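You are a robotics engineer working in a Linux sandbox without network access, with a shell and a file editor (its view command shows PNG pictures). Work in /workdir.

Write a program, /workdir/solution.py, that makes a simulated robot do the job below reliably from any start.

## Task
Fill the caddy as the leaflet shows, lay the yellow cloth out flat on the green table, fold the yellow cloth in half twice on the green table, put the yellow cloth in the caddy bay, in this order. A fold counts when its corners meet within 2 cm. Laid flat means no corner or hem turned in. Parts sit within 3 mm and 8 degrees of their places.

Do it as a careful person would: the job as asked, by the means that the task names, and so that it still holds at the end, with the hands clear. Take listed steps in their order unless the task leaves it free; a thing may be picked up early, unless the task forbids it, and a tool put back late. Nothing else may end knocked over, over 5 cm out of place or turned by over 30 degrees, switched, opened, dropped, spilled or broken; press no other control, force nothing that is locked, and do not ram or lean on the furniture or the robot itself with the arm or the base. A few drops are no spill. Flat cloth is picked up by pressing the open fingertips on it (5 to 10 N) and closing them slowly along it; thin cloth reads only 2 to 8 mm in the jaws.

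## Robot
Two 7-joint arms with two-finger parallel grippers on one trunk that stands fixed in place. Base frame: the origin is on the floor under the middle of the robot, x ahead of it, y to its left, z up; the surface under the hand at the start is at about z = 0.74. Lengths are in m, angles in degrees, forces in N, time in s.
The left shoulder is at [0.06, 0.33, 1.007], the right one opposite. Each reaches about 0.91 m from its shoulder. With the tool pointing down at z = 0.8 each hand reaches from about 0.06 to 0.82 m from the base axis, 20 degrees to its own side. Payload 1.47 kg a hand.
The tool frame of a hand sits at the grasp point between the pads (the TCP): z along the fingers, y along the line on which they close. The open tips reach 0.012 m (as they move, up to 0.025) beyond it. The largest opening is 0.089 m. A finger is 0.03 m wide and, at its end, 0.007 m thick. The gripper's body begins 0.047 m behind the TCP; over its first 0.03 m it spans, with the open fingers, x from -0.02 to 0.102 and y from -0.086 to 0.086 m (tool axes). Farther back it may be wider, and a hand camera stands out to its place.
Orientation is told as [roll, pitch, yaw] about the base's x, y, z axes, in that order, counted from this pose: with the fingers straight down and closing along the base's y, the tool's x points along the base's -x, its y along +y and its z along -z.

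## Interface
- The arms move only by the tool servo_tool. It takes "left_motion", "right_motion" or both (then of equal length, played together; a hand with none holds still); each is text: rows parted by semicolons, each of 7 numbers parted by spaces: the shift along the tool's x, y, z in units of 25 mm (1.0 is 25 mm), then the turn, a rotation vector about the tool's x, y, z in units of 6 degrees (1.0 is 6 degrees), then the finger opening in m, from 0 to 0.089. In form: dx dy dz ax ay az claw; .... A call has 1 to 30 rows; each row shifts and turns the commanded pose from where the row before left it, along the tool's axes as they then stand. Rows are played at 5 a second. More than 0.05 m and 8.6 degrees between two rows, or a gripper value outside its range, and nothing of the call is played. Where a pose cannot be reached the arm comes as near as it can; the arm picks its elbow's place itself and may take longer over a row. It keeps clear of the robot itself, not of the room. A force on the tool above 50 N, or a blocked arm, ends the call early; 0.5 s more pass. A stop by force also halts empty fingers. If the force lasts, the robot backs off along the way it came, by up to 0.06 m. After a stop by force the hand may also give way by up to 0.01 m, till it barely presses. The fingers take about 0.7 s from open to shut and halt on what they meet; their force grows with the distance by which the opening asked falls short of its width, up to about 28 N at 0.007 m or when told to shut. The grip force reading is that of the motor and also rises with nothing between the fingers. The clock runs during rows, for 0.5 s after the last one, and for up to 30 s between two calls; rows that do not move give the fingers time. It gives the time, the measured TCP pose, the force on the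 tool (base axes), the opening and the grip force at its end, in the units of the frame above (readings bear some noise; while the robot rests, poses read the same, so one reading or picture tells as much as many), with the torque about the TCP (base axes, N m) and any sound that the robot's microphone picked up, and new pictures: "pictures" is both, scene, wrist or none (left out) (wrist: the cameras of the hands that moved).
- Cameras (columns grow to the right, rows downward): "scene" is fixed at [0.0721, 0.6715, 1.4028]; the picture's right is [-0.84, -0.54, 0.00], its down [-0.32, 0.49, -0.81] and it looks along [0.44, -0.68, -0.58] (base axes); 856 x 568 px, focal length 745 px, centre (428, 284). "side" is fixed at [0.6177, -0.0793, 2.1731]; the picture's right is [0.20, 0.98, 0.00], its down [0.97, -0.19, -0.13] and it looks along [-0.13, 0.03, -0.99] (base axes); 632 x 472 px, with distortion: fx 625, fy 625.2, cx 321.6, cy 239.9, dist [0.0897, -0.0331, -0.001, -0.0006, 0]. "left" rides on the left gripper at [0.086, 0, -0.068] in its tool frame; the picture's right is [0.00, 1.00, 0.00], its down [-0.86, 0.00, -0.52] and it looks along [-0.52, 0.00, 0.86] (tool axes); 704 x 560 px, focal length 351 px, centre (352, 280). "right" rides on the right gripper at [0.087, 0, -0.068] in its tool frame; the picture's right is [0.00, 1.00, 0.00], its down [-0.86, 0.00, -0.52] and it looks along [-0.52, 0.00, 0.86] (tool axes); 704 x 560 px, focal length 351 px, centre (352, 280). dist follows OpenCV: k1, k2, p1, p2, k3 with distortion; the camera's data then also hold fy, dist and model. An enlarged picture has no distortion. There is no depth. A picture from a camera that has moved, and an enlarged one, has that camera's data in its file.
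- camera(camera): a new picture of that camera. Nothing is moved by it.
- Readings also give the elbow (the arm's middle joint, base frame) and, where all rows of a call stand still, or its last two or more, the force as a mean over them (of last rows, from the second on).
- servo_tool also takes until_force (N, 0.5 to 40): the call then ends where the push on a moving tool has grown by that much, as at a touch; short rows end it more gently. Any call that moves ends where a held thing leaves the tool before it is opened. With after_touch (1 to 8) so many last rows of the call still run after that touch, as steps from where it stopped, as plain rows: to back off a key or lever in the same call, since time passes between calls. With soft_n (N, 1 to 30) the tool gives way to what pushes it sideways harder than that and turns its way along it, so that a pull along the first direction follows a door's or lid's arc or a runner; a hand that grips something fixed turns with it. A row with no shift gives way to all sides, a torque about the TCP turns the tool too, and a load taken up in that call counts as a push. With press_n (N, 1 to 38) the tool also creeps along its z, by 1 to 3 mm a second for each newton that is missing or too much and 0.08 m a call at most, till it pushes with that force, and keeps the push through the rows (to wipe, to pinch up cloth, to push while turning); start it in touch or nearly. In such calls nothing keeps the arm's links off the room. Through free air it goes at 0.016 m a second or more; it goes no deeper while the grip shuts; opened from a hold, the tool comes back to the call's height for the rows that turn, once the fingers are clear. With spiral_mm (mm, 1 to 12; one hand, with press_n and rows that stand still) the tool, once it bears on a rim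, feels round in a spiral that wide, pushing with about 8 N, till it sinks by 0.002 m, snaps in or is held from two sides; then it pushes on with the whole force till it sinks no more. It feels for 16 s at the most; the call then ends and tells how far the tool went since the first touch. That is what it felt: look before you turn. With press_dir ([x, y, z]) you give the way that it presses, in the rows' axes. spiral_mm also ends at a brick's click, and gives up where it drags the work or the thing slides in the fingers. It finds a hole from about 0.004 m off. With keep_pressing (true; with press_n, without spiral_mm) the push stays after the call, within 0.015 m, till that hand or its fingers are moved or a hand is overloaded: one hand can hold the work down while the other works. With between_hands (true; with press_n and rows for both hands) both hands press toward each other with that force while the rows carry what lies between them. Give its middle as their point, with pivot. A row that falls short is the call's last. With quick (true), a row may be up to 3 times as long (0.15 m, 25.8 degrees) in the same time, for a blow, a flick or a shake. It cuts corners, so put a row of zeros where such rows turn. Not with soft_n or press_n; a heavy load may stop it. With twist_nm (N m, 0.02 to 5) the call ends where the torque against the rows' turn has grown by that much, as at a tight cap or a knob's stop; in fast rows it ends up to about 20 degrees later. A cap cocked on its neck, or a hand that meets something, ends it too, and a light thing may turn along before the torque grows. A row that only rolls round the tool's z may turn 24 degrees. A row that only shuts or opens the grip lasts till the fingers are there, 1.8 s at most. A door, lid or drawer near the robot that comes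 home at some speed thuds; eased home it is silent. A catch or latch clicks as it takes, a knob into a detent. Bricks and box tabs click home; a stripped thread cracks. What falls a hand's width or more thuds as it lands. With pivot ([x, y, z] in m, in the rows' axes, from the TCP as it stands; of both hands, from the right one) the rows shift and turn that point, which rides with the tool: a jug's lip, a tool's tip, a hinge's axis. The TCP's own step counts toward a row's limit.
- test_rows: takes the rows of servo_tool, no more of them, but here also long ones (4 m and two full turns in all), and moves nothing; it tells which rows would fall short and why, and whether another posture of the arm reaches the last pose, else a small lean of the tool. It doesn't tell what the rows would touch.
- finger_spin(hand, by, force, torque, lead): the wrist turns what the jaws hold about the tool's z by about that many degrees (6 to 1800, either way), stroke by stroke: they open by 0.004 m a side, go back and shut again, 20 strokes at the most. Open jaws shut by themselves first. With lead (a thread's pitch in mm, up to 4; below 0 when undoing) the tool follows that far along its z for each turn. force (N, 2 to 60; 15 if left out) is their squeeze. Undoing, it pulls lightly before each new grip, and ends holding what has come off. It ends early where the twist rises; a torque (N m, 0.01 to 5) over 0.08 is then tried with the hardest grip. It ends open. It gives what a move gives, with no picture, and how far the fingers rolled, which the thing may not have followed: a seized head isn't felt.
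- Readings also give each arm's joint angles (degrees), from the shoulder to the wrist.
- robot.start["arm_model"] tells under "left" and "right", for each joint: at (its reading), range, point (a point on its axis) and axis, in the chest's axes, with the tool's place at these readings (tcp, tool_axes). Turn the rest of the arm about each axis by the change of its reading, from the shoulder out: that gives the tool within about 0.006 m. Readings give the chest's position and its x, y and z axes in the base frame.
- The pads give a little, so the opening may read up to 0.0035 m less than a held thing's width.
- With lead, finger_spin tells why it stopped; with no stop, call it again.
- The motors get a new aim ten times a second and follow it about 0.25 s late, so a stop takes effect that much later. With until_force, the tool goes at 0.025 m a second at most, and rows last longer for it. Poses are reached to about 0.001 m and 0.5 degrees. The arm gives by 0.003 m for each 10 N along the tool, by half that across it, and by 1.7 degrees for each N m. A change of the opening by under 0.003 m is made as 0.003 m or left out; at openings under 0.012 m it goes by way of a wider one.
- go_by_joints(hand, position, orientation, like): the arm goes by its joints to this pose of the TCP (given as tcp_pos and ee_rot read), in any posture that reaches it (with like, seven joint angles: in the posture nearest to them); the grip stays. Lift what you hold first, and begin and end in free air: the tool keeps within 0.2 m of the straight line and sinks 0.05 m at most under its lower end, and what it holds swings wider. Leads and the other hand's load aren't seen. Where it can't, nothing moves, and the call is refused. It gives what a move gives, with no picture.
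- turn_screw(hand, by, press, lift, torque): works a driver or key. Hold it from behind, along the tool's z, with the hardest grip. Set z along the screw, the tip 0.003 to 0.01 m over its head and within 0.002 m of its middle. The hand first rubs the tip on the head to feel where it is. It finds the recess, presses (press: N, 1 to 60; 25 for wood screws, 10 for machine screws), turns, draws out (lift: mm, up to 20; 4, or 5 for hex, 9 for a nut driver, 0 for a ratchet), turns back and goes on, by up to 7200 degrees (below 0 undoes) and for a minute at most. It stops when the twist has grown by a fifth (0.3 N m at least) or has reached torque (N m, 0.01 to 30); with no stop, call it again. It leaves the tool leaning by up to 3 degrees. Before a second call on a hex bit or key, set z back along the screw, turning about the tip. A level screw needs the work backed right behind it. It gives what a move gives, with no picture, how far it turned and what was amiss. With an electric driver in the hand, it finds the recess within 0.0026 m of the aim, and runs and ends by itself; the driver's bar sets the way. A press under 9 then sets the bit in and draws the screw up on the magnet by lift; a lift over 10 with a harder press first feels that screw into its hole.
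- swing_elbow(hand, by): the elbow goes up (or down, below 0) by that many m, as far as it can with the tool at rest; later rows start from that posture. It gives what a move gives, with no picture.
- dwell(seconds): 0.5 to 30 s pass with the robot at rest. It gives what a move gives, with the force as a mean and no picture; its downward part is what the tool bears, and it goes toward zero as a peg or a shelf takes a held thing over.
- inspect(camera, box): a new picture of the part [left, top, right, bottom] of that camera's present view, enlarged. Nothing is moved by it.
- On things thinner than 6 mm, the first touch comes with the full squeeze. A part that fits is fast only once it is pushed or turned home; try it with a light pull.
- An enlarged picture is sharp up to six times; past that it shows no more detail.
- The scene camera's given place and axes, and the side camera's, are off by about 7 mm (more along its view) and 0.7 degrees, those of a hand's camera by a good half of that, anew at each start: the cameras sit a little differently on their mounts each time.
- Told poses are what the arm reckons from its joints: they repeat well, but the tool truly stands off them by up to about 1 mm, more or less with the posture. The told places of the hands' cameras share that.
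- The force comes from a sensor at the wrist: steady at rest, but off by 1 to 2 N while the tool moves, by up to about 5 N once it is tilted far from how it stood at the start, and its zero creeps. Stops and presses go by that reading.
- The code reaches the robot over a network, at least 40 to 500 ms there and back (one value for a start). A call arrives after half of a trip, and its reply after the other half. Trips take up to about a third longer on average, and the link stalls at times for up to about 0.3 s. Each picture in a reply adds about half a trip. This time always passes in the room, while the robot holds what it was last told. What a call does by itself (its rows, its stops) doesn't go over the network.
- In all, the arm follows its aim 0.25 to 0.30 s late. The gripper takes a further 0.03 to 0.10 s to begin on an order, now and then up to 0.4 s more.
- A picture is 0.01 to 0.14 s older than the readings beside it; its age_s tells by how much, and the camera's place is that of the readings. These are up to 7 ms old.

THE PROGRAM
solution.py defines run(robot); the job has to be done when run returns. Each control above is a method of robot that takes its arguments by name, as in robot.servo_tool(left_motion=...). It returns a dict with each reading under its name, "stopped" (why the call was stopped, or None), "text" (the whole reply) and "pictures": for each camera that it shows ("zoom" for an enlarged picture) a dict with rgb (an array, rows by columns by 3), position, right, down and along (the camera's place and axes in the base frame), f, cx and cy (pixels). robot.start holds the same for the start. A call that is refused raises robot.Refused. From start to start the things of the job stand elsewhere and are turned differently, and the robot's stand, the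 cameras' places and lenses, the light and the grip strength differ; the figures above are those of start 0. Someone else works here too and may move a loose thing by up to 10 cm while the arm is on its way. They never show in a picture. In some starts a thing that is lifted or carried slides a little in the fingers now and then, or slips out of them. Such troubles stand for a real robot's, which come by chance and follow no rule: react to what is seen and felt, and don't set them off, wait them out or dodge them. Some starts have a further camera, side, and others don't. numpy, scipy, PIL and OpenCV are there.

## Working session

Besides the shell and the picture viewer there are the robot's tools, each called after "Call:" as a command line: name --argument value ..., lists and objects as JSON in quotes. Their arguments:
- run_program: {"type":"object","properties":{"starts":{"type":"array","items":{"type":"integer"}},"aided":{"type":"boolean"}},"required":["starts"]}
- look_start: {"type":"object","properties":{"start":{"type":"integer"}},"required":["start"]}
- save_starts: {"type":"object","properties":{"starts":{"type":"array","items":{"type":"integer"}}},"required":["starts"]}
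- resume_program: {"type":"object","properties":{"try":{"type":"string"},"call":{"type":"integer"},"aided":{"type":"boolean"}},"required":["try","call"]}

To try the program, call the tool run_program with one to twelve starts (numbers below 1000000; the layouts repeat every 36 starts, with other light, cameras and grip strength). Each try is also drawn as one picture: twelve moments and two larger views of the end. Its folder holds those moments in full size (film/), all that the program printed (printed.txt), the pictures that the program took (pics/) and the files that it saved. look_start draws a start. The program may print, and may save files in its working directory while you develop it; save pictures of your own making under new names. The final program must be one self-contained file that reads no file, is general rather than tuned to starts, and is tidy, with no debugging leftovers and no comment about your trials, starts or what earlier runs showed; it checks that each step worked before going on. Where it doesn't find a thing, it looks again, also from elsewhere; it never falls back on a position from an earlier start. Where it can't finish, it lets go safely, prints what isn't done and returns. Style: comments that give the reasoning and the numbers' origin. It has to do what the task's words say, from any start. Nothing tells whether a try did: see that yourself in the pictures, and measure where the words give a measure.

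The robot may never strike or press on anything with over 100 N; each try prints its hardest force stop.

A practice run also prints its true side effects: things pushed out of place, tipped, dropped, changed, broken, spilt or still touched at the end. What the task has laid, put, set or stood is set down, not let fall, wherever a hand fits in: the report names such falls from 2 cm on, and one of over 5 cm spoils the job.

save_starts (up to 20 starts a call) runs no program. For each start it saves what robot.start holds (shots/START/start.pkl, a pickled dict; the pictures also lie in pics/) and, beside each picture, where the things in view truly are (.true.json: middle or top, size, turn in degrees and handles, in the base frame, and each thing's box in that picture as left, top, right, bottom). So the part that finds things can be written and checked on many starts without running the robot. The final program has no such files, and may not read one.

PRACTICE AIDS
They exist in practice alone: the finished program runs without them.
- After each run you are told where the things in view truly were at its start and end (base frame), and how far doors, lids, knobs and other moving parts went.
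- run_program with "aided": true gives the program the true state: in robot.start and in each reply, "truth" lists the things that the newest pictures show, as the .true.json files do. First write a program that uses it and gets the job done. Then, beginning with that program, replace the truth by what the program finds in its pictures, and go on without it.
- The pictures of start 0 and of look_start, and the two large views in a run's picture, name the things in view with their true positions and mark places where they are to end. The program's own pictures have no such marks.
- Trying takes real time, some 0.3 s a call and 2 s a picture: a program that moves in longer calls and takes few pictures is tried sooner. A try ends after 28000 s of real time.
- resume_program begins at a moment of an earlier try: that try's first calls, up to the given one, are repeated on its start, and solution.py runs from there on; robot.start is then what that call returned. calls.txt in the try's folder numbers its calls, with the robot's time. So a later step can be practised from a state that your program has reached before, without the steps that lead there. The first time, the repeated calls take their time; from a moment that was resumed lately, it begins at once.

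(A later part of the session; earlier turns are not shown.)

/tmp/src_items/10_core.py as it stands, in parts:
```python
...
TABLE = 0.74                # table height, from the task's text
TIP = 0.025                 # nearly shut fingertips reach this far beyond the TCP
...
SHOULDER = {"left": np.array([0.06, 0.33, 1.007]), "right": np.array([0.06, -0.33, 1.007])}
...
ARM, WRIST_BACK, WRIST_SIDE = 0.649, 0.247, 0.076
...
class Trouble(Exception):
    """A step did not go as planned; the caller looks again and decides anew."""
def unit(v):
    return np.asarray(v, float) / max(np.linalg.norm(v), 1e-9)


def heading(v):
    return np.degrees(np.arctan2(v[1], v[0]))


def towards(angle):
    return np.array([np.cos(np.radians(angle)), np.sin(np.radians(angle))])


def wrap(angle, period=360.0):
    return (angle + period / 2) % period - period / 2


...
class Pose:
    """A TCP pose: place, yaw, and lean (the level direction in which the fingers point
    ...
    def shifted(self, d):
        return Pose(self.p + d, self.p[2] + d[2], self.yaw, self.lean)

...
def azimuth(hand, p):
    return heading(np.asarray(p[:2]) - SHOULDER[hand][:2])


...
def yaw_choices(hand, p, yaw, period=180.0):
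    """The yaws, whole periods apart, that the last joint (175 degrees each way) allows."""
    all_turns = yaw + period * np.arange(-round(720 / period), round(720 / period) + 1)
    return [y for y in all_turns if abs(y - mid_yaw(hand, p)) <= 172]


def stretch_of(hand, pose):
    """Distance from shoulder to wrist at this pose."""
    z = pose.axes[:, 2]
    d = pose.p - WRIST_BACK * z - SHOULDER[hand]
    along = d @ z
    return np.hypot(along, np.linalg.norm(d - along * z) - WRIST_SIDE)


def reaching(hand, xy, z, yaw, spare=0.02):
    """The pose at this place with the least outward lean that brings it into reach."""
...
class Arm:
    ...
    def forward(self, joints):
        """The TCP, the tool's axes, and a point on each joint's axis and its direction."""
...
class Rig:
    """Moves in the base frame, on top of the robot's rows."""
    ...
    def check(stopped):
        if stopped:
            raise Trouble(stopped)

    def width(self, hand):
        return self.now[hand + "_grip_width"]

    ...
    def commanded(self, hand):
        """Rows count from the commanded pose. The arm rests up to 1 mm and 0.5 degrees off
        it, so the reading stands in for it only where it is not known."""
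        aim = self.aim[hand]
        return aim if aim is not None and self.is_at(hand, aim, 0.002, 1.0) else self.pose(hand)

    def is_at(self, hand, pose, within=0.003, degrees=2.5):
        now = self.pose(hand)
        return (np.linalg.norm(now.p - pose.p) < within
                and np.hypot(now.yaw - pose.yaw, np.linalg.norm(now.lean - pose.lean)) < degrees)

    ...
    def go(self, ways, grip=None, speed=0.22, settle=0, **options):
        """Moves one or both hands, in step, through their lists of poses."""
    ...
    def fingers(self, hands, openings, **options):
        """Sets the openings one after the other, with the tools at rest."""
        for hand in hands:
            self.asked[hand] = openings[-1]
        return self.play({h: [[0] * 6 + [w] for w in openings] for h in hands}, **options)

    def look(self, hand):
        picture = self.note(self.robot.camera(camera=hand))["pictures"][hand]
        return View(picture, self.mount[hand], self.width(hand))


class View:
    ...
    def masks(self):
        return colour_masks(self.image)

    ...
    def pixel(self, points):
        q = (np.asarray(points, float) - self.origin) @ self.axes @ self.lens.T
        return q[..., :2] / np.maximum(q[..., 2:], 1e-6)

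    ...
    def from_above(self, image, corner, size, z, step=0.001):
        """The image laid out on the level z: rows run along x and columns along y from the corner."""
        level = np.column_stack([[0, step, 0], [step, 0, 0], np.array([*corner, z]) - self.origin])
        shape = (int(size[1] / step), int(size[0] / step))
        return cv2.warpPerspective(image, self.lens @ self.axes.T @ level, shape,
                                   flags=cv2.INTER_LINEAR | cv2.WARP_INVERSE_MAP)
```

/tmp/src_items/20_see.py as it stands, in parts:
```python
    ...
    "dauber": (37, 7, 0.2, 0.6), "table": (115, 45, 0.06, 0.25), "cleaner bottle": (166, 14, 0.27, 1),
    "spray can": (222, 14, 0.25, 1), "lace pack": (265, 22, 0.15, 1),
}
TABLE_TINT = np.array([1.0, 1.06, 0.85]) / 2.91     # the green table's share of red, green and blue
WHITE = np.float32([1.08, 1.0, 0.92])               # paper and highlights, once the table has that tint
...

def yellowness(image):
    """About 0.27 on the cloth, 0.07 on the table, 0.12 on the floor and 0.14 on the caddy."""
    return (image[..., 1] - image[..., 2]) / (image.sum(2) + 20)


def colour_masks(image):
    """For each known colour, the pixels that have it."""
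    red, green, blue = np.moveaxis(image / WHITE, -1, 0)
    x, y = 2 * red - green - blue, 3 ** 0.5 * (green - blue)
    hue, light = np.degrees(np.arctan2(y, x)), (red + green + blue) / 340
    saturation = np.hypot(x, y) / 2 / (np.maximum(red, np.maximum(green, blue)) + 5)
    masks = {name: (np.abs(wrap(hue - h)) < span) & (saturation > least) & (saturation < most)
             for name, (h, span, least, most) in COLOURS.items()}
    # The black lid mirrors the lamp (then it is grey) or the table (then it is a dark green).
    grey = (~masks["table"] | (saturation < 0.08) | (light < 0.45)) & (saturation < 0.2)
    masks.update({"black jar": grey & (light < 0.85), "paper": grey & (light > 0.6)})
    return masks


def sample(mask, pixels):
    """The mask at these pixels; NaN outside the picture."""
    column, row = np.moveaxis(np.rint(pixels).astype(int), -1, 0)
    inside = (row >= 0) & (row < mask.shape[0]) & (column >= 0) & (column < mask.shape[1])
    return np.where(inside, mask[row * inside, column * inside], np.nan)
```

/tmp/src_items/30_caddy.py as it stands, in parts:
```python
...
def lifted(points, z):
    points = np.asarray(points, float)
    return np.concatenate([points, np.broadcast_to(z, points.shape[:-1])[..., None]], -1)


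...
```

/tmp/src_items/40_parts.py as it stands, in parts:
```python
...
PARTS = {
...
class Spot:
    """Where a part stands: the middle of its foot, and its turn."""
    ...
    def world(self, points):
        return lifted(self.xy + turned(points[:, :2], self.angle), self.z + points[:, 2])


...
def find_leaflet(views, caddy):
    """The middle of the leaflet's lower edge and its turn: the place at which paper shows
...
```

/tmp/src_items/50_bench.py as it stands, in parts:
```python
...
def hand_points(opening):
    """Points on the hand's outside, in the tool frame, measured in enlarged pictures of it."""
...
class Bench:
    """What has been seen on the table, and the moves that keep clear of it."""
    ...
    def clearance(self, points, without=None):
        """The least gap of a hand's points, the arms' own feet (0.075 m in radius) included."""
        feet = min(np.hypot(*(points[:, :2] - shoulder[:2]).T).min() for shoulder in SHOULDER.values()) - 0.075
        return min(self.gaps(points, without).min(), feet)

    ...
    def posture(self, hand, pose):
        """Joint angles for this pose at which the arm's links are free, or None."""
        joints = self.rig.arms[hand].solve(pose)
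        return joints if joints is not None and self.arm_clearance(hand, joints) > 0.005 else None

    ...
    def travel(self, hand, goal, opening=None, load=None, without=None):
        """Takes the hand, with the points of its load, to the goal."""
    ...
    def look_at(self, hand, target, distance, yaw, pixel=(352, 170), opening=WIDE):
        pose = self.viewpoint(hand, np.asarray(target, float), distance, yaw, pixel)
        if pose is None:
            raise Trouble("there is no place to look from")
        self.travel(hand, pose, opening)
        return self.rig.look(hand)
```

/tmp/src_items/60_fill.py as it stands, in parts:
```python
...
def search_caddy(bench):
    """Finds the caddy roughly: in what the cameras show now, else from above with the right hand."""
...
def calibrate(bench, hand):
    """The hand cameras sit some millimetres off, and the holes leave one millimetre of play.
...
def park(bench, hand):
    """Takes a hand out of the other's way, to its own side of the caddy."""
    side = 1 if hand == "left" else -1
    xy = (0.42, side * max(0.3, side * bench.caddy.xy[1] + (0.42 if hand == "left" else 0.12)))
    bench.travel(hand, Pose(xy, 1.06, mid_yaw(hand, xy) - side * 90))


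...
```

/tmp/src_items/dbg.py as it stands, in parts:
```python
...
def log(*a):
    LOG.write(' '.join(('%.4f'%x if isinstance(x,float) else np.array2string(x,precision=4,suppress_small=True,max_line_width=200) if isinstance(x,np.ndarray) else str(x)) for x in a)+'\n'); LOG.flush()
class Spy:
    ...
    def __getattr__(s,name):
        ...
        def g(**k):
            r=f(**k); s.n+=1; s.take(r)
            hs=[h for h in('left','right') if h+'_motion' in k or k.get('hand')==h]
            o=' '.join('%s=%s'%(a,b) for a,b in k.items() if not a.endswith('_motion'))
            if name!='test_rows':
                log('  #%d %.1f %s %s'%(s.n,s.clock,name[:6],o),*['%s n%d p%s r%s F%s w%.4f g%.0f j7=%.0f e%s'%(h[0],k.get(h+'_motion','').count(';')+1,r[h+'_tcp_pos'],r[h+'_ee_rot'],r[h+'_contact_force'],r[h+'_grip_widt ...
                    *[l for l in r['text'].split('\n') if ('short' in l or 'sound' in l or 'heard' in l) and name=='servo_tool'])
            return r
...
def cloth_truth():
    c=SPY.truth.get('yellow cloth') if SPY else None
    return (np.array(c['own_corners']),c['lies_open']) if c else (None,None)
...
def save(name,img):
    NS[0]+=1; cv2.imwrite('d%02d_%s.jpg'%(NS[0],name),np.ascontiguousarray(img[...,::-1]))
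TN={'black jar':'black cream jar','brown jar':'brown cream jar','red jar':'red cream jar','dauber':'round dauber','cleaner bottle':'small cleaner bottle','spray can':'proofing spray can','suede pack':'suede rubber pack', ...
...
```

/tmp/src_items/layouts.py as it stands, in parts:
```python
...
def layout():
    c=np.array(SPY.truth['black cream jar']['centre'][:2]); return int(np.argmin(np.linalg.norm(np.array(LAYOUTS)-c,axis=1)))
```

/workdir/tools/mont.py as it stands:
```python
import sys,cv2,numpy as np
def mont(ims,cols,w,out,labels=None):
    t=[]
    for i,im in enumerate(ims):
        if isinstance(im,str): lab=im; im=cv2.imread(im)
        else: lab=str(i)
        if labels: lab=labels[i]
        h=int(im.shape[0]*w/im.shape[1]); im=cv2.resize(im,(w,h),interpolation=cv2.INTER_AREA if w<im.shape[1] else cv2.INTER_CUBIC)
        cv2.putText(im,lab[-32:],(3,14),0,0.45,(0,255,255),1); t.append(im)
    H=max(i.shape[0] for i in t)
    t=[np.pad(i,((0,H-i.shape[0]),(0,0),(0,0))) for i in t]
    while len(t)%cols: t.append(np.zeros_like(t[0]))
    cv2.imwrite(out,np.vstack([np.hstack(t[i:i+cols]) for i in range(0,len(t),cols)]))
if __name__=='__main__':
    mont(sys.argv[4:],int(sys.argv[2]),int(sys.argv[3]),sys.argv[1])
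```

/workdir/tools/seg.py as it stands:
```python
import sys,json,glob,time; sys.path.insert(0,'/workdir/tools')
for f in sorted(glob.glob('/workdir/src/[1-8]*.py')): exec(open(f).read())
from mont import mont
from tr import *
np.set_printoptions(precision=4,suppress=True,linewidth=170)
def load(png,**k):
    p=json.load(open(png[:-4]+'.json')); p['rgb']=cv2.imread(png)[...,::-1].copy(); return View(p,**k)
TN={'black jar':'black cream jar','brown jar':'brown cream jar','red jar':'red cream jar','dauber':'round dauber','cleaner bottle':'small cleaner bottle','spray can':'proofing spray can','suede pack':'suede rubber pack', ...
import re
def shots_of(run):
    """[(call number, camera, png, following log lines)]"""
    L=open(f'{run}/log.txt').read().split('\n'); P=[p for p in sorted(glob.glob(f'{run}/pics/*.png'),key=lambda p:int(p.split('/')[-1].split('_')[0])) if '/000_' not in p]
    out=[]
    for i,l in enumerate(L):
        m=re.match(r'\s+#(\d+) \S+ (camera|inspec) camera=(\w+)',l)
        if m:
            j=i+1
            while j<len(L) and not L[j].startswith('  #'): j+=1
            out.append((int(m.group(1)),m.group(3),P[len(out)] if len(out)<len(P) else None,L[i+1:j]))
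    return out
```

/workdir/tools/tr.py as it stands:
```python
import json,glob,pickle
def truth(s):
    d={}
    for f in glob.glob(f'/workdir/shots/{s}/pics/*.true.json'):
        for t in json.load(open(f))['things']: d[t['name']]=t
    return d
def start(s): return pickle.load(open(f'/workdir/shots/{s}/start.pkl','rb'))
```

View /workdir/v/a.png

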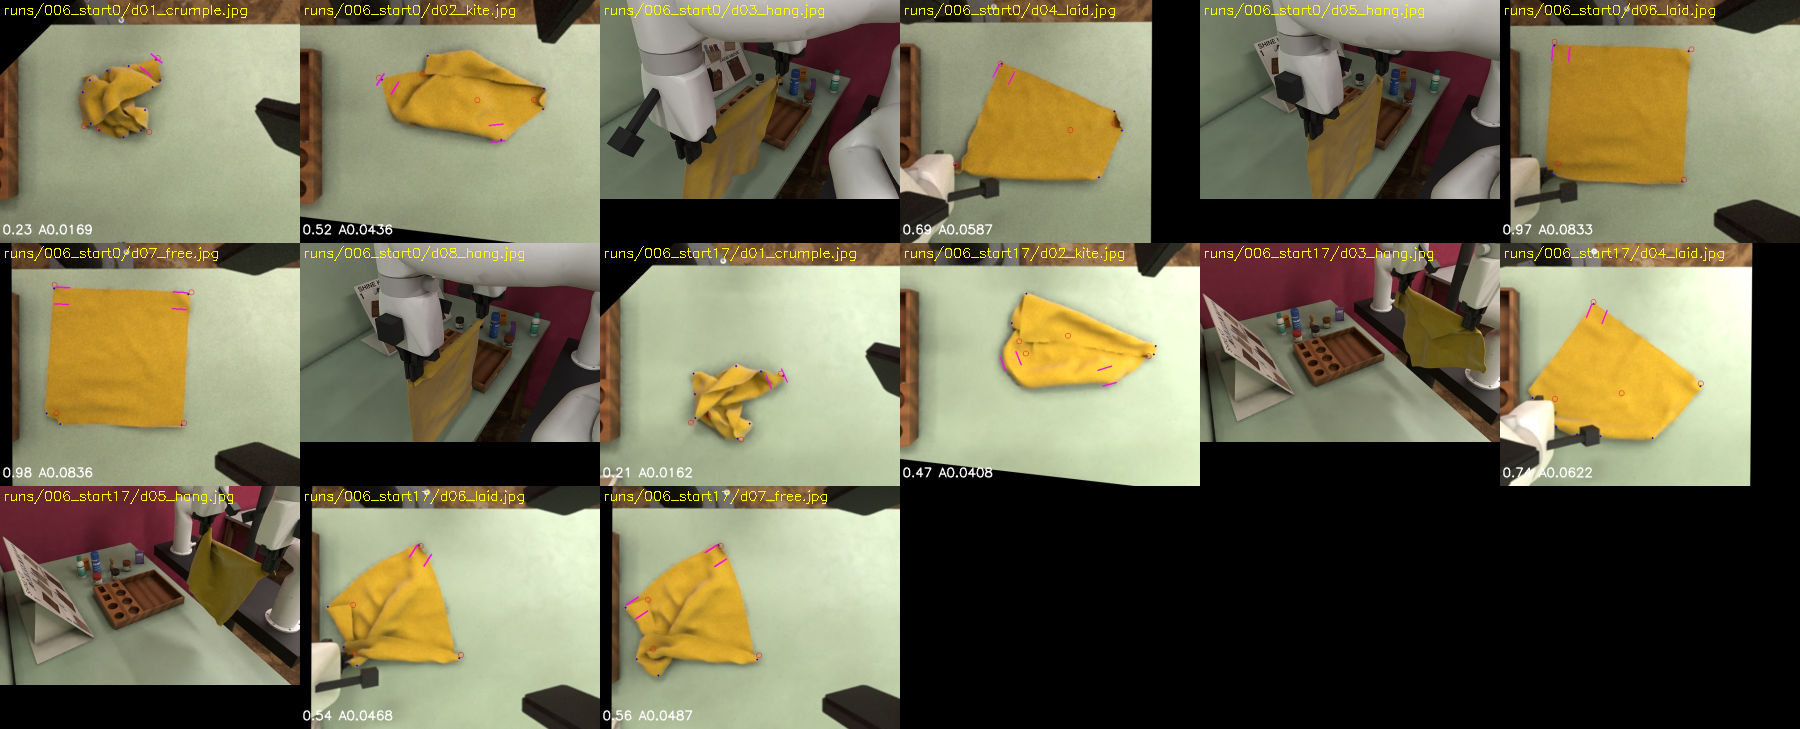

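```bash
cd /workdir; sed -n 1,45p src/40_parts.py; cat > /tmp/h.py <<'E'
exec(open('/workdir/tools/seg.py').read())
for s in range(0,36,3):
    v=load(f'/workdir/shots/{s}/pics/000_scene.png'); im=v.image
    red, green, blue = np.moveaxis(im / WHITE, -1, 0)
    x, y = 2 * red - green - blue, 3 ** 0.5 * (green - blue)
    hue=np.degrees(np.arctan2(y, x)); sat=np.hypot(x, y) / 2 / (np.maximum(red, np.maximum(green, blue)) + 5)
    Y=yellowness(im); n,lab,st,_=cv2.connectedComponentsWithStats((Y>0.2).astype(np.uint8)); 
    T=truth(s); c=v.pixel(T['yellow cloth']['centre']).astype(int)
    if not(0<=c[1]<lab.shape[0] and 0<=c[0]<lab.shape[1]): continue
    m=cv2.erode((lab==lab[c[1],c[0]]).astype(np.uint8),np.ones((5,5)))>0
    C=np.array(T['wooden caddy']['centre']); q=v.pixel(C+np.random.uniform(-1,1,(2000,3))*[.14,.11,0.01]); 
    print(s,np.percentile(hue[m],[1,50,99]).round(),np.percentile(sat[m],[1,50,99]).round(2),np.percentile(Y[m],[1,50,99]).round(2),'wood',np.nanpercentile(sample(hue,q),[50,97]).round(),np.nanpercentile(sample(Y,q),[50,97]).round(2))
E
python3 /tmp/h.py
```

```text
# ---------------------------------------------------------------- the parts

class Part:
    """A part's model, measured in enlarged pictures. It stands on its foot, which has the
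    given half size (one number is a radius). The piece in its own colour is given as rings
    (height, radius) or is the whole box. The fingers grip it at one of these widths, their
    tips going so far below its top (the deepest bite first); its hole is so deep."""

    def __init__(self, height, half, widths, bites, depth, rings=None):
        self.height, self.half, self.widths, self.bites, self.depth = height, half, widths, bites, depth
        self.box = rings is None
        if self.box:
            self.shape = np.array([(x * half[0], y * half[1], z) for x in (-1, 1) for y in (-1, 1) for z in (0, height)])
        else:
            self.shape = np.vstack([lifted(rim((r,), 24)[0], z) for z, r in rings])


LID = ((0.032, 0.0205), (0.049, 0.0205), (0.050, 0.0195))
PARTS = {
    "spray can": Part(0.122, (0.019,), (0.038,), (0.054, 0.048), 0.026, ((0.093, 0.018), (0.119, 0.018), (0.122, 0.016))),
    "cleaner bottle": Part(0.112, (0.017,), (0.034,), (0.058, 0.050), 0.026, ((0.092, 0.0105), (0.110, 0.0105), (0.112, 0.0085))),
    "lace pack": Part(0.072, (0.011, 0.022), (0.022, 0.044), (0.034, 0.026, 0.018), 0.026),
    "suede pack": Part(0.060, (0.013, 0.019), (0.026, 0.038), (0.026, 0.020, 0.014), 0.026),
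    "red jar": Part(0.050, (0.0205,), (0.041,), (0.024, 0.018), 0.020, LID),
    "brown jar": Part(0.050, (0.0205,), (0.041,), (0.024, 0.018), 0.020, LID),
    "black jar": Part(0.050, (0.0205,), (0.041,), (0.024, 0.018), 0.020, LID),
    "dauber": Part(0.070, (0.0145,), (0.022,), (0.030, 0.022, 0.016), 0.020,
                   ((0.016, 0.0145), (0.030, 0.0145), (0.064, 0.011), (0.068, 0.009), (0.070, 0.005))),
}
# The leaflet's steps 2 to 5. Within a step the order is free; the hole farthest from the
# right shoulder comes first, so that the hand need not lean over a filled one.
STEPS = (("cleaner bottle", "spray can"), ("suede pack", "lace pack"), ("black jar", "brown jar", "red jar"), ("dauber",))


class Spot:
    """Where a part stands: the middle of its foot, and its turn."""

    def __init__(self, xy, angle=0.0, z=TABLE):
        self.xy, self.angle, self.z = np.array(xy[:2], float), float(angle), float(z)

    def world(self, points):
        return lifted(self.xy + turned(points[:, :2], self.angle), self.z + points[:, 2])

0 [44. 48. 49.] [0.55 0.65 0.7 ] [0.21 0.26 0.28] wood [25. 28.] [0.13 0.16]
3 [45. 48. 50.] [0.55 0.64 0.68] [0.21 0.25 0.27] wood [25. 28.] [0.13 0.16]
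6 [45. 49. 51.] [0.57 0.66 0.72] [0.22 0.27 0.29] wood [ 25. 106.] [0.12 0.15]
9 [44. 47. 50.] [0.57 0.65 0.72] [0.22 0.26 0.29] wood [24. 31.] [0.13 0.16]
12 [46. 49. 52.] [0.55 0.65 0.68] [0.21 0.26 0.27] wood [25. 28.] [0.12 0.15]
15 [-166.   43.  163.] [0.02 0.13 0.57] [-0.06  0.06  0.14] wood [24. 28.] [0.11 0.14]
18 [37. 46. 49.] [0.56 0.71 0.78] [0.22 0.28 0.31] wood [28. 32.] [0.11 0.16]
21 [45. 49. 52.] [0.55 0.65 0.76] [0.22 0.26 0.31] wood [ 25. 110.] [0.1  0.13]
24 [46. 49. 51.] [0.56 0.64 0.69] [0.22 0.26 0.28] wood [25. 28.] [0.12 0.14]
27 [42. 49. 53.] [0.56 0.67 0.78] [0.22 0.27 0.32] wood [25. 28.] [0.13 0.16]
30 [43. 50. 55.] [0.55 0.67 0.8 ] [0.21 0.27 0.33] wood [25. 30.] [0.12 0.16]
33 [45. 49. 52.] [0.56 0.67 0.78] [0.22 0.27 0.32] wood [25. 28.] [0.12 0.15]
```

```bash
cd /workdir; python3 - <<'E'
s=open('src/20_see.py').read()
s=s.replace('''    "spray can": (222, 14, 0.25, 1), "lace pack": (265, 22, 0.15, 1),
''','''    "spray can": (222, 14, 0.25, 1), "lace pack": (265, 22, 0.15, 1), "cloth": (52, 15, 0.42, 1),
''')
a=s.index('def yellowness'); b=s.index('def colour_masks')
print('yellowness used in', [f for f in __import__('glob').glob('src/*.py') if 'yellowness' in open(f).read()])
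open('src/20_see.py','w').write(s[:a]+s[b:])
E
cat > src/70_cloth.py <<'E'


# ---------------------------------------------------------------- seeing the cloth

SIDE = 0.295        # the flat cloth is a square of this side


def cross(a, b):
    return a[..., 0] * b[..., 1] - a[..., 1] * b[..., 0]


def left_of(direction):
    return np.array([-direction[1], direction[0]])


def line_through(points):
    """The middle of the points, their direction from first to last, and how far they stray."""
    middle = points.mean(0)
    direction = np.linalg.svd(points - middle, full_matrices=False)[2][0]
    direction = direction * np.sign(direction @ (points[-1] - points[0]))
    return middle, direction, np.abs(cross(direction, points - middle)).max()


def meeting(a, b):
    return a[0] + a[1] * cross(b[0] - a[0], b[1]) / (cross(a[1], b[1]) or 1e-9)


class Vertex:
    """A bend of the outline. A true corner that lies flat is sharp and square and has straight
    legs; 'clean' tells from 0 to 1 how much this one looks so."""

    def __init__(self, outline, index):
        self.index, self.xy = index, outline.points[index]
        before, after = (line_through(outline.stretch(index + a, index + b)) for a, b in ((-45, -7), (7, 45)))
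        self.angle = 180 - wrap(heading(after[1]) - heading(before[1]))
        self.inward = unit(left_of(before[1]) + left_of(after[1]))
        tip = meeting(before, after)
        blunt = np.linalg.norm(outline.points - tip, axis=1).min()
        self.clean = np.exp(-((self.angle - 90) / 16) ** 2 - (blunt / 0.007) ** 2 - (max(before[2], after[2]) / 0.003) ** 2)
        if self.clean > 0.4:
            self.xy = tip


class Outline:
    """The cloth as seen from above: points 1 mm apart that run round it anticlockwise."""

    def __init__(self, view, bench, z=TABLE + 0.002):
        corner = np.array([bench.front - 0.1, bench.caddy.xy[1] - 0.3])
        plan = view.from_above(cv2.GaussianBlur(view.masks["cloth"].astype(np.float32), (0, 0), 0.8), corner, (0.8, 1.1), z)
        mask = cv2.morphologyEx((plan > 0.5).astype(np.uint8), cv2.MORPH_OPEN, np.ones((3, 3)))
        contour = max(cv2.findContours(mask, cv2.RETR_EXTERNAL, cv2.CHAIN_APPROX_NONE)[0], key=cv2.contourArea, default=None)
        self.area = 0 if contour is None else cv2.contourArea(contour) * 1e-6
        # Even in a tight crumple it covers 0.015 square metres.
        if self.area < 0.003:
            raise Trouble("the cloth was not seen")
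        points = gaussian_filter1d(corner + 0.001 * contour[:, 0, ::-1], 1.0, axis=0, mode="wrap")
        points = points[::int(np.sign(cross(points, np.roll(points, -1, 0)).sum()))]
        way = np.concatenate([[0], np.cumsum(np.linalg.norm(np.diff(points, axis=0), axis=1))])
        self.points = np.column_stack([np.interp(np.arange(0, way[-1], 0.001), way, p) for p in points.T])
        self.middle = (self.points.min(0) + self.points.max(0)) / 2
        # The open fingers hide the picture's lower corners, and the gripper's body its foot.
        column, row = view.pixel(lifted(self.points, z)).T
        aside = np.abs(column - 352)
        self.whole = bool(np.all((aside < 348) & (row > 4) & (row < np.where(aside > 115, 335, 480))))
        ring = np.float32(self.points)[:, None]
        bends = sorted(np.linalg.norm(self.points - p, axis=1).argmin() for p in cv2.approxPolyDP(ring, 0.005, True)[:, 0])
        self.vertices = [v for v in (Vertex(self, i) for i in bends) if v.angle < 155]
        self.view, self.z = view, z

    def stretch(self, first, last):
        """The points from one index on to another."""
        return self.points[(first + np.arange((last - first) % len(self.points) + 1)) % len(self.points)]

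    def depth(self, xy):
        """How far inside the outline a place lies."""
        return cv2.pointPolygonTest(np.float32(self.points)[:, None], (float(xy[0]), float(xy[1])), True)

    def quad(self):
        """The corners at which its four sides would meet, and how far the outline strays from those sides."""
        box = cv2.boxPoints(cv2.minAreaRect(np.float32(self.points)))
        ends = sorted(np.linalg.norm(self.points - p, axis=1).argmin() for p in box)
        sides = [self.stretch(a, b) for a, b in zip(ends, np.roll(ends, -1))]
        if min(map(len, sides)) < 40:
            return box, np.inf
        lines = [line_through(side[15:-15]) for side in sides]
        corners = np.array([meeting(lines[i - 1], lines[i]) for i in range(4)])
        blunt = [np.linalg.norm(self.points - corner, axis=1).min() for corner in corners]
        return corners, max(blunt + [line[2] for line in lines])

    def is_flat(self):
        """A corner or hem that is turned in takes at least 15 mm, as the cloth bends no tighter."""
        corners, stray = self.quad()
        sides = np.linalg.norm(corners - np.roll(corners, 1, 0), axis=1)
        return self.whole and stray < 0.008 and sides.min() > SIDE - 0.013 and self.area > 0.95 * SIDE ** 2

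    def agrees_with(self, view, near):
        """Whether another picture shows the rim near this place where it was, within 8 mm."""
        inward = np.roll(self.points, -4, 0) - np.roll(self.points, 4, 0)
        inward = left_of(inward.T).T
        close = np.linalg.norm(self.points - near, axis=1) < 0.06
        seen = [view.pixel(lifted(self.points + side * inward, self.z))[close] for side in (1, -1)]
        free = np.maximum(seen[0][:, 1], seen[1][:, 1]) < 310
        inside, outside = (sample(view.masks["cloth"], pixels[free]) for pixels in seen)
        known = np.isfinite(inside + outside)
        return known.sum() < 15 or np.mean((inside - outside)[known]) > 0.4


def look_at_cloth(bench, near=None):
    """The cloth's outline, from high enough above it that all of it shows."""
    rig, outline = bench.rig, None
    home = np.array([bench.front + 0.18, bench.caddy.xy[1] + 0.33])
    target = home if near is None else near
    for distance, elsewhere in ((0.44, (0, 0)), (0.5, (0.2, 0)), (0.55, (0, 0.25)), (0.55, (0, -0.25)), (0.5, (0, 0))):
        try:
            outline = Outline(bench.look_at("left", lifted(target, TABLE), distance, 180, (352, 185)), bench)
            if outline.whole:
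                break
            target = outline.middle
        except Trouble:
            target = home + elsewhere
    if outline is None:
        raise Trouble("the cloth was not found")
    return outline
E
cat > src/80_handle.py <<'E'


# ---------------------------------------------------------------- holding the cloth

PINCH = 0.036       # the opening from which flat cloth is gathered
HANG = 0.33         # fingertips this high above the table let the cloth hang free from two corners


def holding(bench, hand, xy, height, yaw, opening=0.0, most=68):
    """The least leaning pose that is in reach and clear of things, with the fingertips so high
    above this place."""
    points = hand_points(opening)
    for angle, aside in product(range(0, most + 1, 4), (0, -25, 25)):
        pose = Pose((0, 0), 0, yaw, angle * towards(azimuth(hand, xy) + aside))
        pose = pose.shifted(lifted(xy, 0) - pose.world((0, 0, TIP)))
        pose = pose.shifted((0, 0, TABLE + height - pose.world(points)[:, 2].min()))
        if stretch_of(hand, pose) < ARM - 0.02 and bench.clearance(pose.world(points)) > 0.008:
            return pose
    raise Trouble("a place for the cloth is out of reach")


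def arms_apart(bench, poses):
    """The gap between the two arms at these poses, each covered with a row of balls."""
    balls = []
    for hand, pose in poses.items():
        joints = bench.posture(hand, pose)
        if joints is None:
            return -np.inf
        elbow, wrist = bench.rig.arms[hand].forward(joints)[2][3:5]
        tool = pose.world([(0, 0, 0), (0, 0, -0.07), (0, 0, -0.15), (0, 0, -0.23), (0.09, 0, -0.07)])
        balls.append(np.vstack([tool, np.linspace(wrist, elbow, 4)]))
    radii = np.array([0.035, 0.062, 0.062, 0.065, 0.035, 0.06, 0.075, 0.09, 0.1])
    return (np.linalg.norm(balls[0][:, None] - balls[1], axis=2) - radii[:, None] - radii).min()


class Pinch:
    """Where the fingers gather the cloth, and the direction in which they close."""

    def __init__(self, xy, across, opening=PINCH):
        self.xy, self.across, self.opening = np.array(xy, float), unit(across), opening

    @classmethod
    def at_hem(cls, corner, along, inward):
        """Beside a flat corner, with the outer finger just off the hem, so that nothing sticks
        out past the fingers and could get tucked in."""
        return cls(corner + 0.018 * along + (PINCH / 2 - 0.003) * inward, inward)

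    @classmethod
    def at_tip(cls, vertex, inset):
        """Where the cloth is rolled or lies in layers, it slides under a finger that stands
        beside it, so both fingers go on it."""
        return cls(vertex.xy + (inset + 0.02) * vertex.inward, vertex.inward, 0.04)

    def poses(self, bench, hand):
        """The poses for it. A hand may slant about the line of the jaws alone, since both
        fingertips have to bear on the table."""
        if self.xy[0] - abs(self.across[0]) * self.opening / 2 < bench.front + 0.004:
            return []
        points, found = hand_points(self.opening), []
        for yaw in yaw_choices(hand, self.xy, heading(self.across) - 90):
            for slant in (0, 8, -8, 16, -16, 24, -24):
                pose = Pose((0, 0), 0, yaw, slant * towards(yaw))
                pose = pose.shifted(lifted(self.xy, 0) - pose.world((0, 0, TIP)))
                pose = pose.shifted((0, 0, TABLE - pose.world(points)[:, 2].min()))
                if (stretch_of(hand, pose.shifted((0, 0, 0.07))) < ARM - 0.012 and bench.clearance(pose.world(points)) > 0.006
                        and bench.posture(hand, pose) is not None):
                    found.append(pose)
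                    break
        return found


def check_grip(rig, hands):
    """Empty jaws read 0; a single layer reads 1.5 mm."""
    if min(rig.width(hand) for hand in hands) < 0.0007:
        raise Trouble("the cloth is not in the fingers")


def take_hold(bench, outline, pinches, poses):
    rig = bench.rig
    for hand in sorted(poses):
        bench.travel(hand, poses[hand].shifted((0, 0, 0.06)), pinches[hand].opening)
    if not outline.agrees_with(rig.look("left"), pinches["left"].xy):
        raise Trouble("the cloth is not where it was")
    rig.check(rig.go({hand: pose.shifted((0, 0, 0.02)) for hand, pose in poses.items()}, speed=0.1))
    for hand, pose in poses.items():
        rig.go({hand: pose.shifted((0, 0, 0.001))}, speed=0.025, until_force=5)
        down = [float(v) for v in pose.axes.T @ (0, 0, -1)]
        rig.fingers([hand], [pinches[hand].opening] * 3 + [0.0] * 2, press_n=7, press_dir=down)
    rig.check(rig.go({hand: pose.shifted((0, 0, 0.02)) for hand, pose in poses.items()}, speed=0.05))
    rig.look('left'); log('   GRIP',[(h,rig.width(h),rig.now[h+'_grasp_force']) for h in poses],cloth_truth()[0].round(3).tolist())
    check_grip(rig, poses)


def release(rig, hands, outward, sweep=0.035):
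    """The gathered hem stands up between the fingers; the inner one strokes it flat on its way out."""
    rig.fingers(hands, [0.014] * 3)
    start = {hand: rig.commanded(hand) for hand in hands}
    rig.go({hand: pose.shifted(lifted(sweep * outward, 0)) for hand, pose in start.items()}, grip=0.024, speed=0.06)
    rig.go({hand: rig.commanded(hand).shifted((0, 0, 0.04)) for hand in hands}, speed=0.12)


def put_down(bench):
    """After a mishap: lowers what either hand still holds onto the table, and lets go."""
    rig = bench.rig
    hands = [hand for hand in SHOULDER if rig.asked[hand] == 0 and rig.width(hand) >= 0.0007]
    for hand in hands:
        try:
            xy = np.maximum(rig.pose(hand).world((0, 0, TIP))[:2], (bench.front + 0.16, bench.caddy.xy[1] + (0.2 if hand == "right" else 0.4)))
            yaw, height = rig.pose(hand).yaw, max(0.08, rig.pose(hand).p[2] - TABLE - TIP)
            rig.go({hand: [holding(bench, hand, xy, h, yaw) for h in (height, 0.03)]}, speed=0.15)
        except Trouble:
            pass
        rig.fingers([hand], [0.03] * 3)
        rig.go({hand: rig.pose(hand).shifted((0, 0, 0.07))})


def stand_back(bench):
    """The right hand waits above the caddy's bay, out of the left camera's way."""
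    xy = bench.caddy.xy + (-0.12, -0.08)
    if bench.rig.pose("right").p[1] > xy[1] + 0.03:
        bench.travel("right", reaching("right", xy, 0.96, np.clip(bench.rig.pose("right").yaw, -270, -60), 0.04))


# ---------------------------------------------------------------- laying it flat

def drag_out(bench, outline, inset, tried):
    """Lifts a heap by its outermost tip and lays it out towards the left. The point that hangs
    lowest is a true corner, and it comes to lie where the right hand reaches it."""
    rig, options = bench.rig, []
    for vertex in outline.vertices:
        pinch = Pinch.at_tip(vertex, inset)
        again = sum(np.linalg.norm(vertex.xy - xy) < 0.03 for xy in tried)
        score = np.linalg.norm(vertex.xy - outline.points.mean(0)) + 0.04 * vertex.clean - 3e-4 * vertex.angle - 0.02 * again
        options += [(score - 1e-5 * abs(pose.yaw - 180), vertex.xy, pinch, pose) for pose in pinch.poses(bench, "left")]
    if not options:
        raise Trouble("the cloth is out of reach")
    _, xy, pinch, pose = max(options, key=lambda option: option[0])
    tried.append(xy); show(outline,'drag',[pinch])
    take_hold(bench, outline, {"left": pinch}, {"left": pose})
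    foot, along = np.array([bench.front + 0.1, bench.caddy.xy[1] + 0.18]), towards(80)
    # By one corner it hangs 0.38 m long. The last 0.08 m drag it, which unrolls a tucked-in tip.
    way = [holding(bench, "left", foot + ahead * along, height, 170) for ahead, height in
           ((0, 0.42), (0.01, 0.39), (0.13, 0.31), (0.3, 0.14), (0.43, 0.03), (0.46, 0.008))]
    rig.check(rig.go({"left": [pose.shifted((0, 0, 0.2))] + way}, speed=0.2))
    release(rig, ["left"], along)
    return [rig.pose("left").p[:2]]


def abreast(bench, x, y, span, height, yaws):
    return {hand: holding(bench, hand, (x, y + span * (hand == "left")), height, yaws[hand]) for hand in yaws}


def as_ways(stations):
    return {hand: [poses[hand] for poses in stations] for hand in stations[0]}


class Lift:
    """Both hands take the cloth up from their pinches and turn it till it hangs across the
    table's front edge."""

    def __init__(self, bench, pinches, poses, square):
        self.pinches, self.poses, self.square = pinches, poses, square
        right, left = pinches["right"].xy, pinches["left"].xy
        self.span, turn = np.linalg.norm(left - right), wrap(90 - heading(left - right))
        # The right hand's camera has to point away from the tall parts in the caddy.
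        self.yaws = {"right": -90, "left": min((90, 270), key=lambda yaw: abs(yaw - poses["left"].yaw - turn))}
        self.twist = sum(abs(poses[hand].yaw + turn - self.yaws[hand]) for hand in poses)
        self.x, self.y = max(bench.front + 0.05, 0.3), bench.caddy.xy[1] + (0.185 if square else 0.205)
        first, last = (right + left) / 2, np.array([self.x, self.y + self.span / 2])
        self.stations = []
        for t, height in ((0, 0.08), (0.15, 0.2), (0.4, 0.29), (0.7, HANG), (1, HANG)):
            middle, half = first + t * (last - first), self.span / 2 * towards(90 - (1 - t) * turn)
            self.stations.append({hand: holding(bench, hand, middle + side * half, height, (1 - t) * poses[hand].yaw + t * self.yaws[hand])
                                  for hand, side in (("right", -1), ("left", 1))})
        if min(arms_apart(bench, poses) for poses in [poses] + self.stations) < 0.015:
            raise Trouble("the arms would meet")


def plan_lift(bench, outline, held, inset):
    """The best two ends of a straight piece of the outline to lift the cloth by, or None.
    Clean corners count most; so does the point farthest from where it was last held, since what
    hung lowest is a true corner."""
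    trailing = max(outline.vertices, key=lambda v: min(np.linalg.norm(v.xy - xy) for xy in held)) if held else None
    edges = []
    for a, b in product(outline.vertices, repeat=2):
        length, along = np.linalg.norm(b.xy - a.xy), unit(b.xy - a.xy)
        if 0.2 < length < SIDE + 0.025:
            stray = np.abs(cross(along, outline.stretch(a.index, b.index) - a.xy)).max()
            if stray < 0.04:
                worth = sum(v.clean + 0.5 * (v is trailing) + 0.3 * (v.angle < 110) for v in (a, b))
                edges.append((worth + min(length, SIDE) / 0.2 - stray / 0.03, a, b, along, length, stray))
    for score, a, b, along, length, stray in sorted(edges, key=lambda edge: -edge[0]):
        ends = [Pinch.at_hem(v.xy, side * along, left_of(along)) if v.clean > 0.4 and stray < 0.012 and inset < 0.02
                else Pinch.at_tip(v, inset) for v, side in ((a, 1), (b, -1))]
        square = min(a.clean, b.clean) > 0.4 and length > SIDE - 0.015
        lifts = []
        for right, left in (ends, ends[::-1]):
            if left.xy[1] - right.xy[1] > -0.07:
                for poses in product(right.poses(bench, "right"), left.poses(bench, "left")):
                    try:
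                        lifts.append(Lift(bench, {"right": right, "left": left}, dict(zip(("right", "left"), poses)), square))
                    except Trouble:
                        continue
        log('   EDGE %.2f'%score,a.xy,b.xy,'%.2f %.2f l%.3f s%.3f'%(a.clean,b.clean,length,stray),len(lifts))
        if lifts:
            return min(lifts, key=lambda lift: lift.twist)
    return None


def lay_out(bench, outline, lift):
    """Hangs the cloth between both hands and draws it over the table's front edge onto the table,
    which smooths out all that trails behind the hands."""
    rig, span = bench.rig, lift.span
    show(outline,'lift',lift.pinches.values())
    take_hold(bench, outline, lift.pinches, lift.poses)
    rig.check(rig.go(as_ways(lift.stations), speed=0.2))
    check_grip(rig, SHOULDER)
    if not lift.square:
        # There may be slack between such holds, up to the cloth's diagonal.
        wider = holding(bench, "left", (lift.x, lift.y + 0.38), HANG, lift.yaws["left"])
        st=rig.go({"left": wider}, speed=0.025, until_force=3)
        span = rig.pose("left").world((0, 0, TIP))[1] - lift.y - 0.008
        log('   STRETCH',lift.span,span,st)
        check_grip(rig, SHOULDER)
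    first, last = max(bench.front - 0.03, 0.25), bench.front + SIDE + (0.0 if lift.square else 0.02)
    way = [abreast(bench, x, lift.y, span, height, lift.yaws) for x, height in
           ((lift.x, HANG), (first, HANG), (first, HANG - 0.06), (first + 0.05, HANG - 0.12), (last - 0.08, 0.045), (last - 0.02, 0.012), (last, 0.005))]
    rig.check(rig.go(as_ways(way), speed=0.15))
    log('   LAID',[rig.width(h) for h in SHOULDER],[rig.pose(h).lean for h in SHOULDER],[rig.is_at(h,way[-1][h]) for h in SHOULDER])
    release(rig, list(SHOULDER), towards(0))
    return [np.array([last, lift.y + side * span]) for side in (0, 1)]


def lay_flat(bench):
    """Lifts and lays the cloth, each time by better holds, till it lies as a whole square."""
    held, tried, misses, idle, best = [], [], 0, 0, 0
    for _ in range(ROUNDS):
        stand_back(bench)
        outline = look_at_cloth(bench)
        log('STATE',outline.area,cloth_truth()[1],outline.whole,outline.quad()[1],outline.is_flat(),cloth_truth()[0].round(3).tolist())
        print('%.0f'%(100*cloth_truth()[1]),end=' ')
        if outline.is_flat():
            show(outline,'flat')
            return outline
        # Some ways of lying double come back after every lift; a drag by one tip gets out of them.
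        idle = 0 if outline.area > best + 0.003 else idle + 1
        best, inset = max(best, outline.area), 0.008 + 0.01 * min(misses, 3)
        try:
            lift = plan_lift(bench, outline, held, inset) if outline.area > 0.028 and (idle < 3 or outline.area > 0.07) else None
            if lift:
                held = lay_out(bench, outline, lift)
            else:
                held, best = drag_out(bench, outline, inset, tried), 0
            misses = 0
        except Trouble as trouble:
            log('TROUBLE',str(trouble)); print('!',str(trouble)[:24],end=' ')
            misses += 1
            put_down(bench)
    raise Trouble("it did not come to lie flat")
E
cat >> src/dbg.py <<'E'
def show(o,name,pinches=(),marks=()):
    c=SPY.truth['wooden caddy']['centre'][:2]+np.array([-0.25,0.06]) if name[:3]!='bay' else SPY.truth['wooden caddy']['centre'][:2]+np.array([-0.25,-0.3])
    im=np.clip(o.view.from_above(o.view.image,c,(0.48,0.62),o.z)*1.3,0,255).astype(np.uint8); px=lambda q:tuple(int(v) for v in((np.array(q[:2])-c)*1000)[::-1])
    for v in o.vertices: cv2.circle(im,px(v.xy),3,(0,0,255),-1); cv2.putText(im,'%.0f'%(v.clean*10),px(v.xy-0.02*v.inward),0,0.7,(0,0,255),2)
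    tc,op=cloth_truth()
    if tc is not None:
        for q in tc: cv2.circle(im,px(q),7,(255,0,0),2)
        cv2.putText(im,'%.2f A%.4f'%(op,o.area),(5,470),0,0.9,(255,255,255),2)
    for m,col in zip(pinches,((255,0,255),(0,255,255))):
        u=m.across; v=left_of(u)
        for sg in(-1,1): cv2.line(im,px(m.xy+sg*u*m.opening/2-v*0.015),px(m.xy+sg*u*m.opening/2+v*0.015),col,3)
    save(name,im)
def cloth_bench(robot):
    """bench for cloth-only experiments"""
    rig=Rig(robot); bench=Bench(rig)
    for n in PARTS: t=SPY.truth[TN[n]]; bench.spots[n]=Spot(t['centre'],t['yaw']-90); bench.trust[n]=1
    views=search_caddy(bench)[1:]; bench.leaflet=find_leaflet(views,bench.caddy)
    C=np.array(SPY.truth['wooden caddy']['centre'][:2]); bench.front=C[0]-0.208; bench.right_end=C[1]-0.508
    park(bench,'right'); views=calibrate(bench,'left'); bench.leaflet=find_leaflet(views,bench.caddy) or bench.leaflet
    bench.stowed=set(PARTS); bench.spots={}
    return bench
E
cat > exp4.py <<'E'

ROUNDS=6
def run(robot):
    global SPY,VAR
    SPY=robot=Spy(robot); VAR=layout()
    try:
        bench=cloth_bench(robot)
        lay_flat(bench)
    except Trouble as t: print('TROUBLE',t)
E
tools/build.sh exp4.py; grep -n "def find_leaflet" -A32 src/40_parts.py
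```

```text
yellowness used in ['src/20_see.py']
162:def find_leaflet(views, caddy):
163-    """The middle of the leaflet's lower edge and its turn: the place at which paper shows
164-    just inside the sheet's border and none just outside."""
165-    def border(inset):
166-        lower = [inset * SHEET_UP + [0, y, 0] for y in np.linspace(-0.2, 0.2, 15)]
167-        sides = [s * SHEET_UP + [0, y, 0] for s in np.linspace(0.01, 0.25, 9) for y in (inset - SHEET_HALF, SHEET_HALF - inset)]
168-        return np.array(lower + sides)
169-
170-    papers = [view.masks["paper"] for view in views]
171-    best, span = np.array([*caddy.world((0.27, 0)), 0.0]), np.array([0.12, 0.30, 20])
172-    for inset in (0.012, 0.005):
173-        axes = [np.linspace(b - s, b + s, n) for b, s, n in zip(best, span, (17, 31, 9))]
174-        shifts = np.stack(np.meshgrid(axes[0], axes[1], [TABLE]), -1).reshape(-1, 1, 3)
175-        scores = np.zeros((len(axes[2]), len(shifts)))
176-        for i, angle in enumerate(axes[2]):
177-            for view, paper in zip(views, papers):
178-                inner, outer = (sample(paper, view.pixel(shifts + Spot((0, 0), angle, 0).world(border(k))))
179-                                for k in (inset, -inset))
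180-                scores[i] += np.nansum(inner - outer, axis=1)
181-        i, j = np.unravel_index(np.argmax(scores), scores.shape)
182-        best, span = np.array([*shifts[j, 0, :2], axes[2][i]]), np.array([0.02, 0.025, 5])
183-    return Spot(best[:2], best[2]) if scores.max() >= 10 else None
184-
185-
186-def table_edges(view, caddy):
187-    """The x of the table's front edge and the y of its right end, or None if they don't show."""
188-    step, corner, size = 0.002, caddy.xy - (0.5, 0.9), (0.8, 0.9 - CADDY_HALF[1])
189-    green, seen = (view.from_above(mask.astype(np.float32), corner, size, TABLE, step)
190-                   for mask in (view.masks["table"], np.ones(view.rgb.shape[:2])))
191-    _, labels, stats, _ = cv2.connectedComponentsWithStats(cv2.morphologyEx(np.uint8(green > 0.5), cv2.MORPH_OPEN, np.ones((15, 15))))
192-    if len(stats) < 2:
193-        return None
194-    top, bare = labels == 1 + np.argmax(stats[1:, cv2.CC_STAT_AREA]), (green < 0.1) & (seen > 0.9)
```

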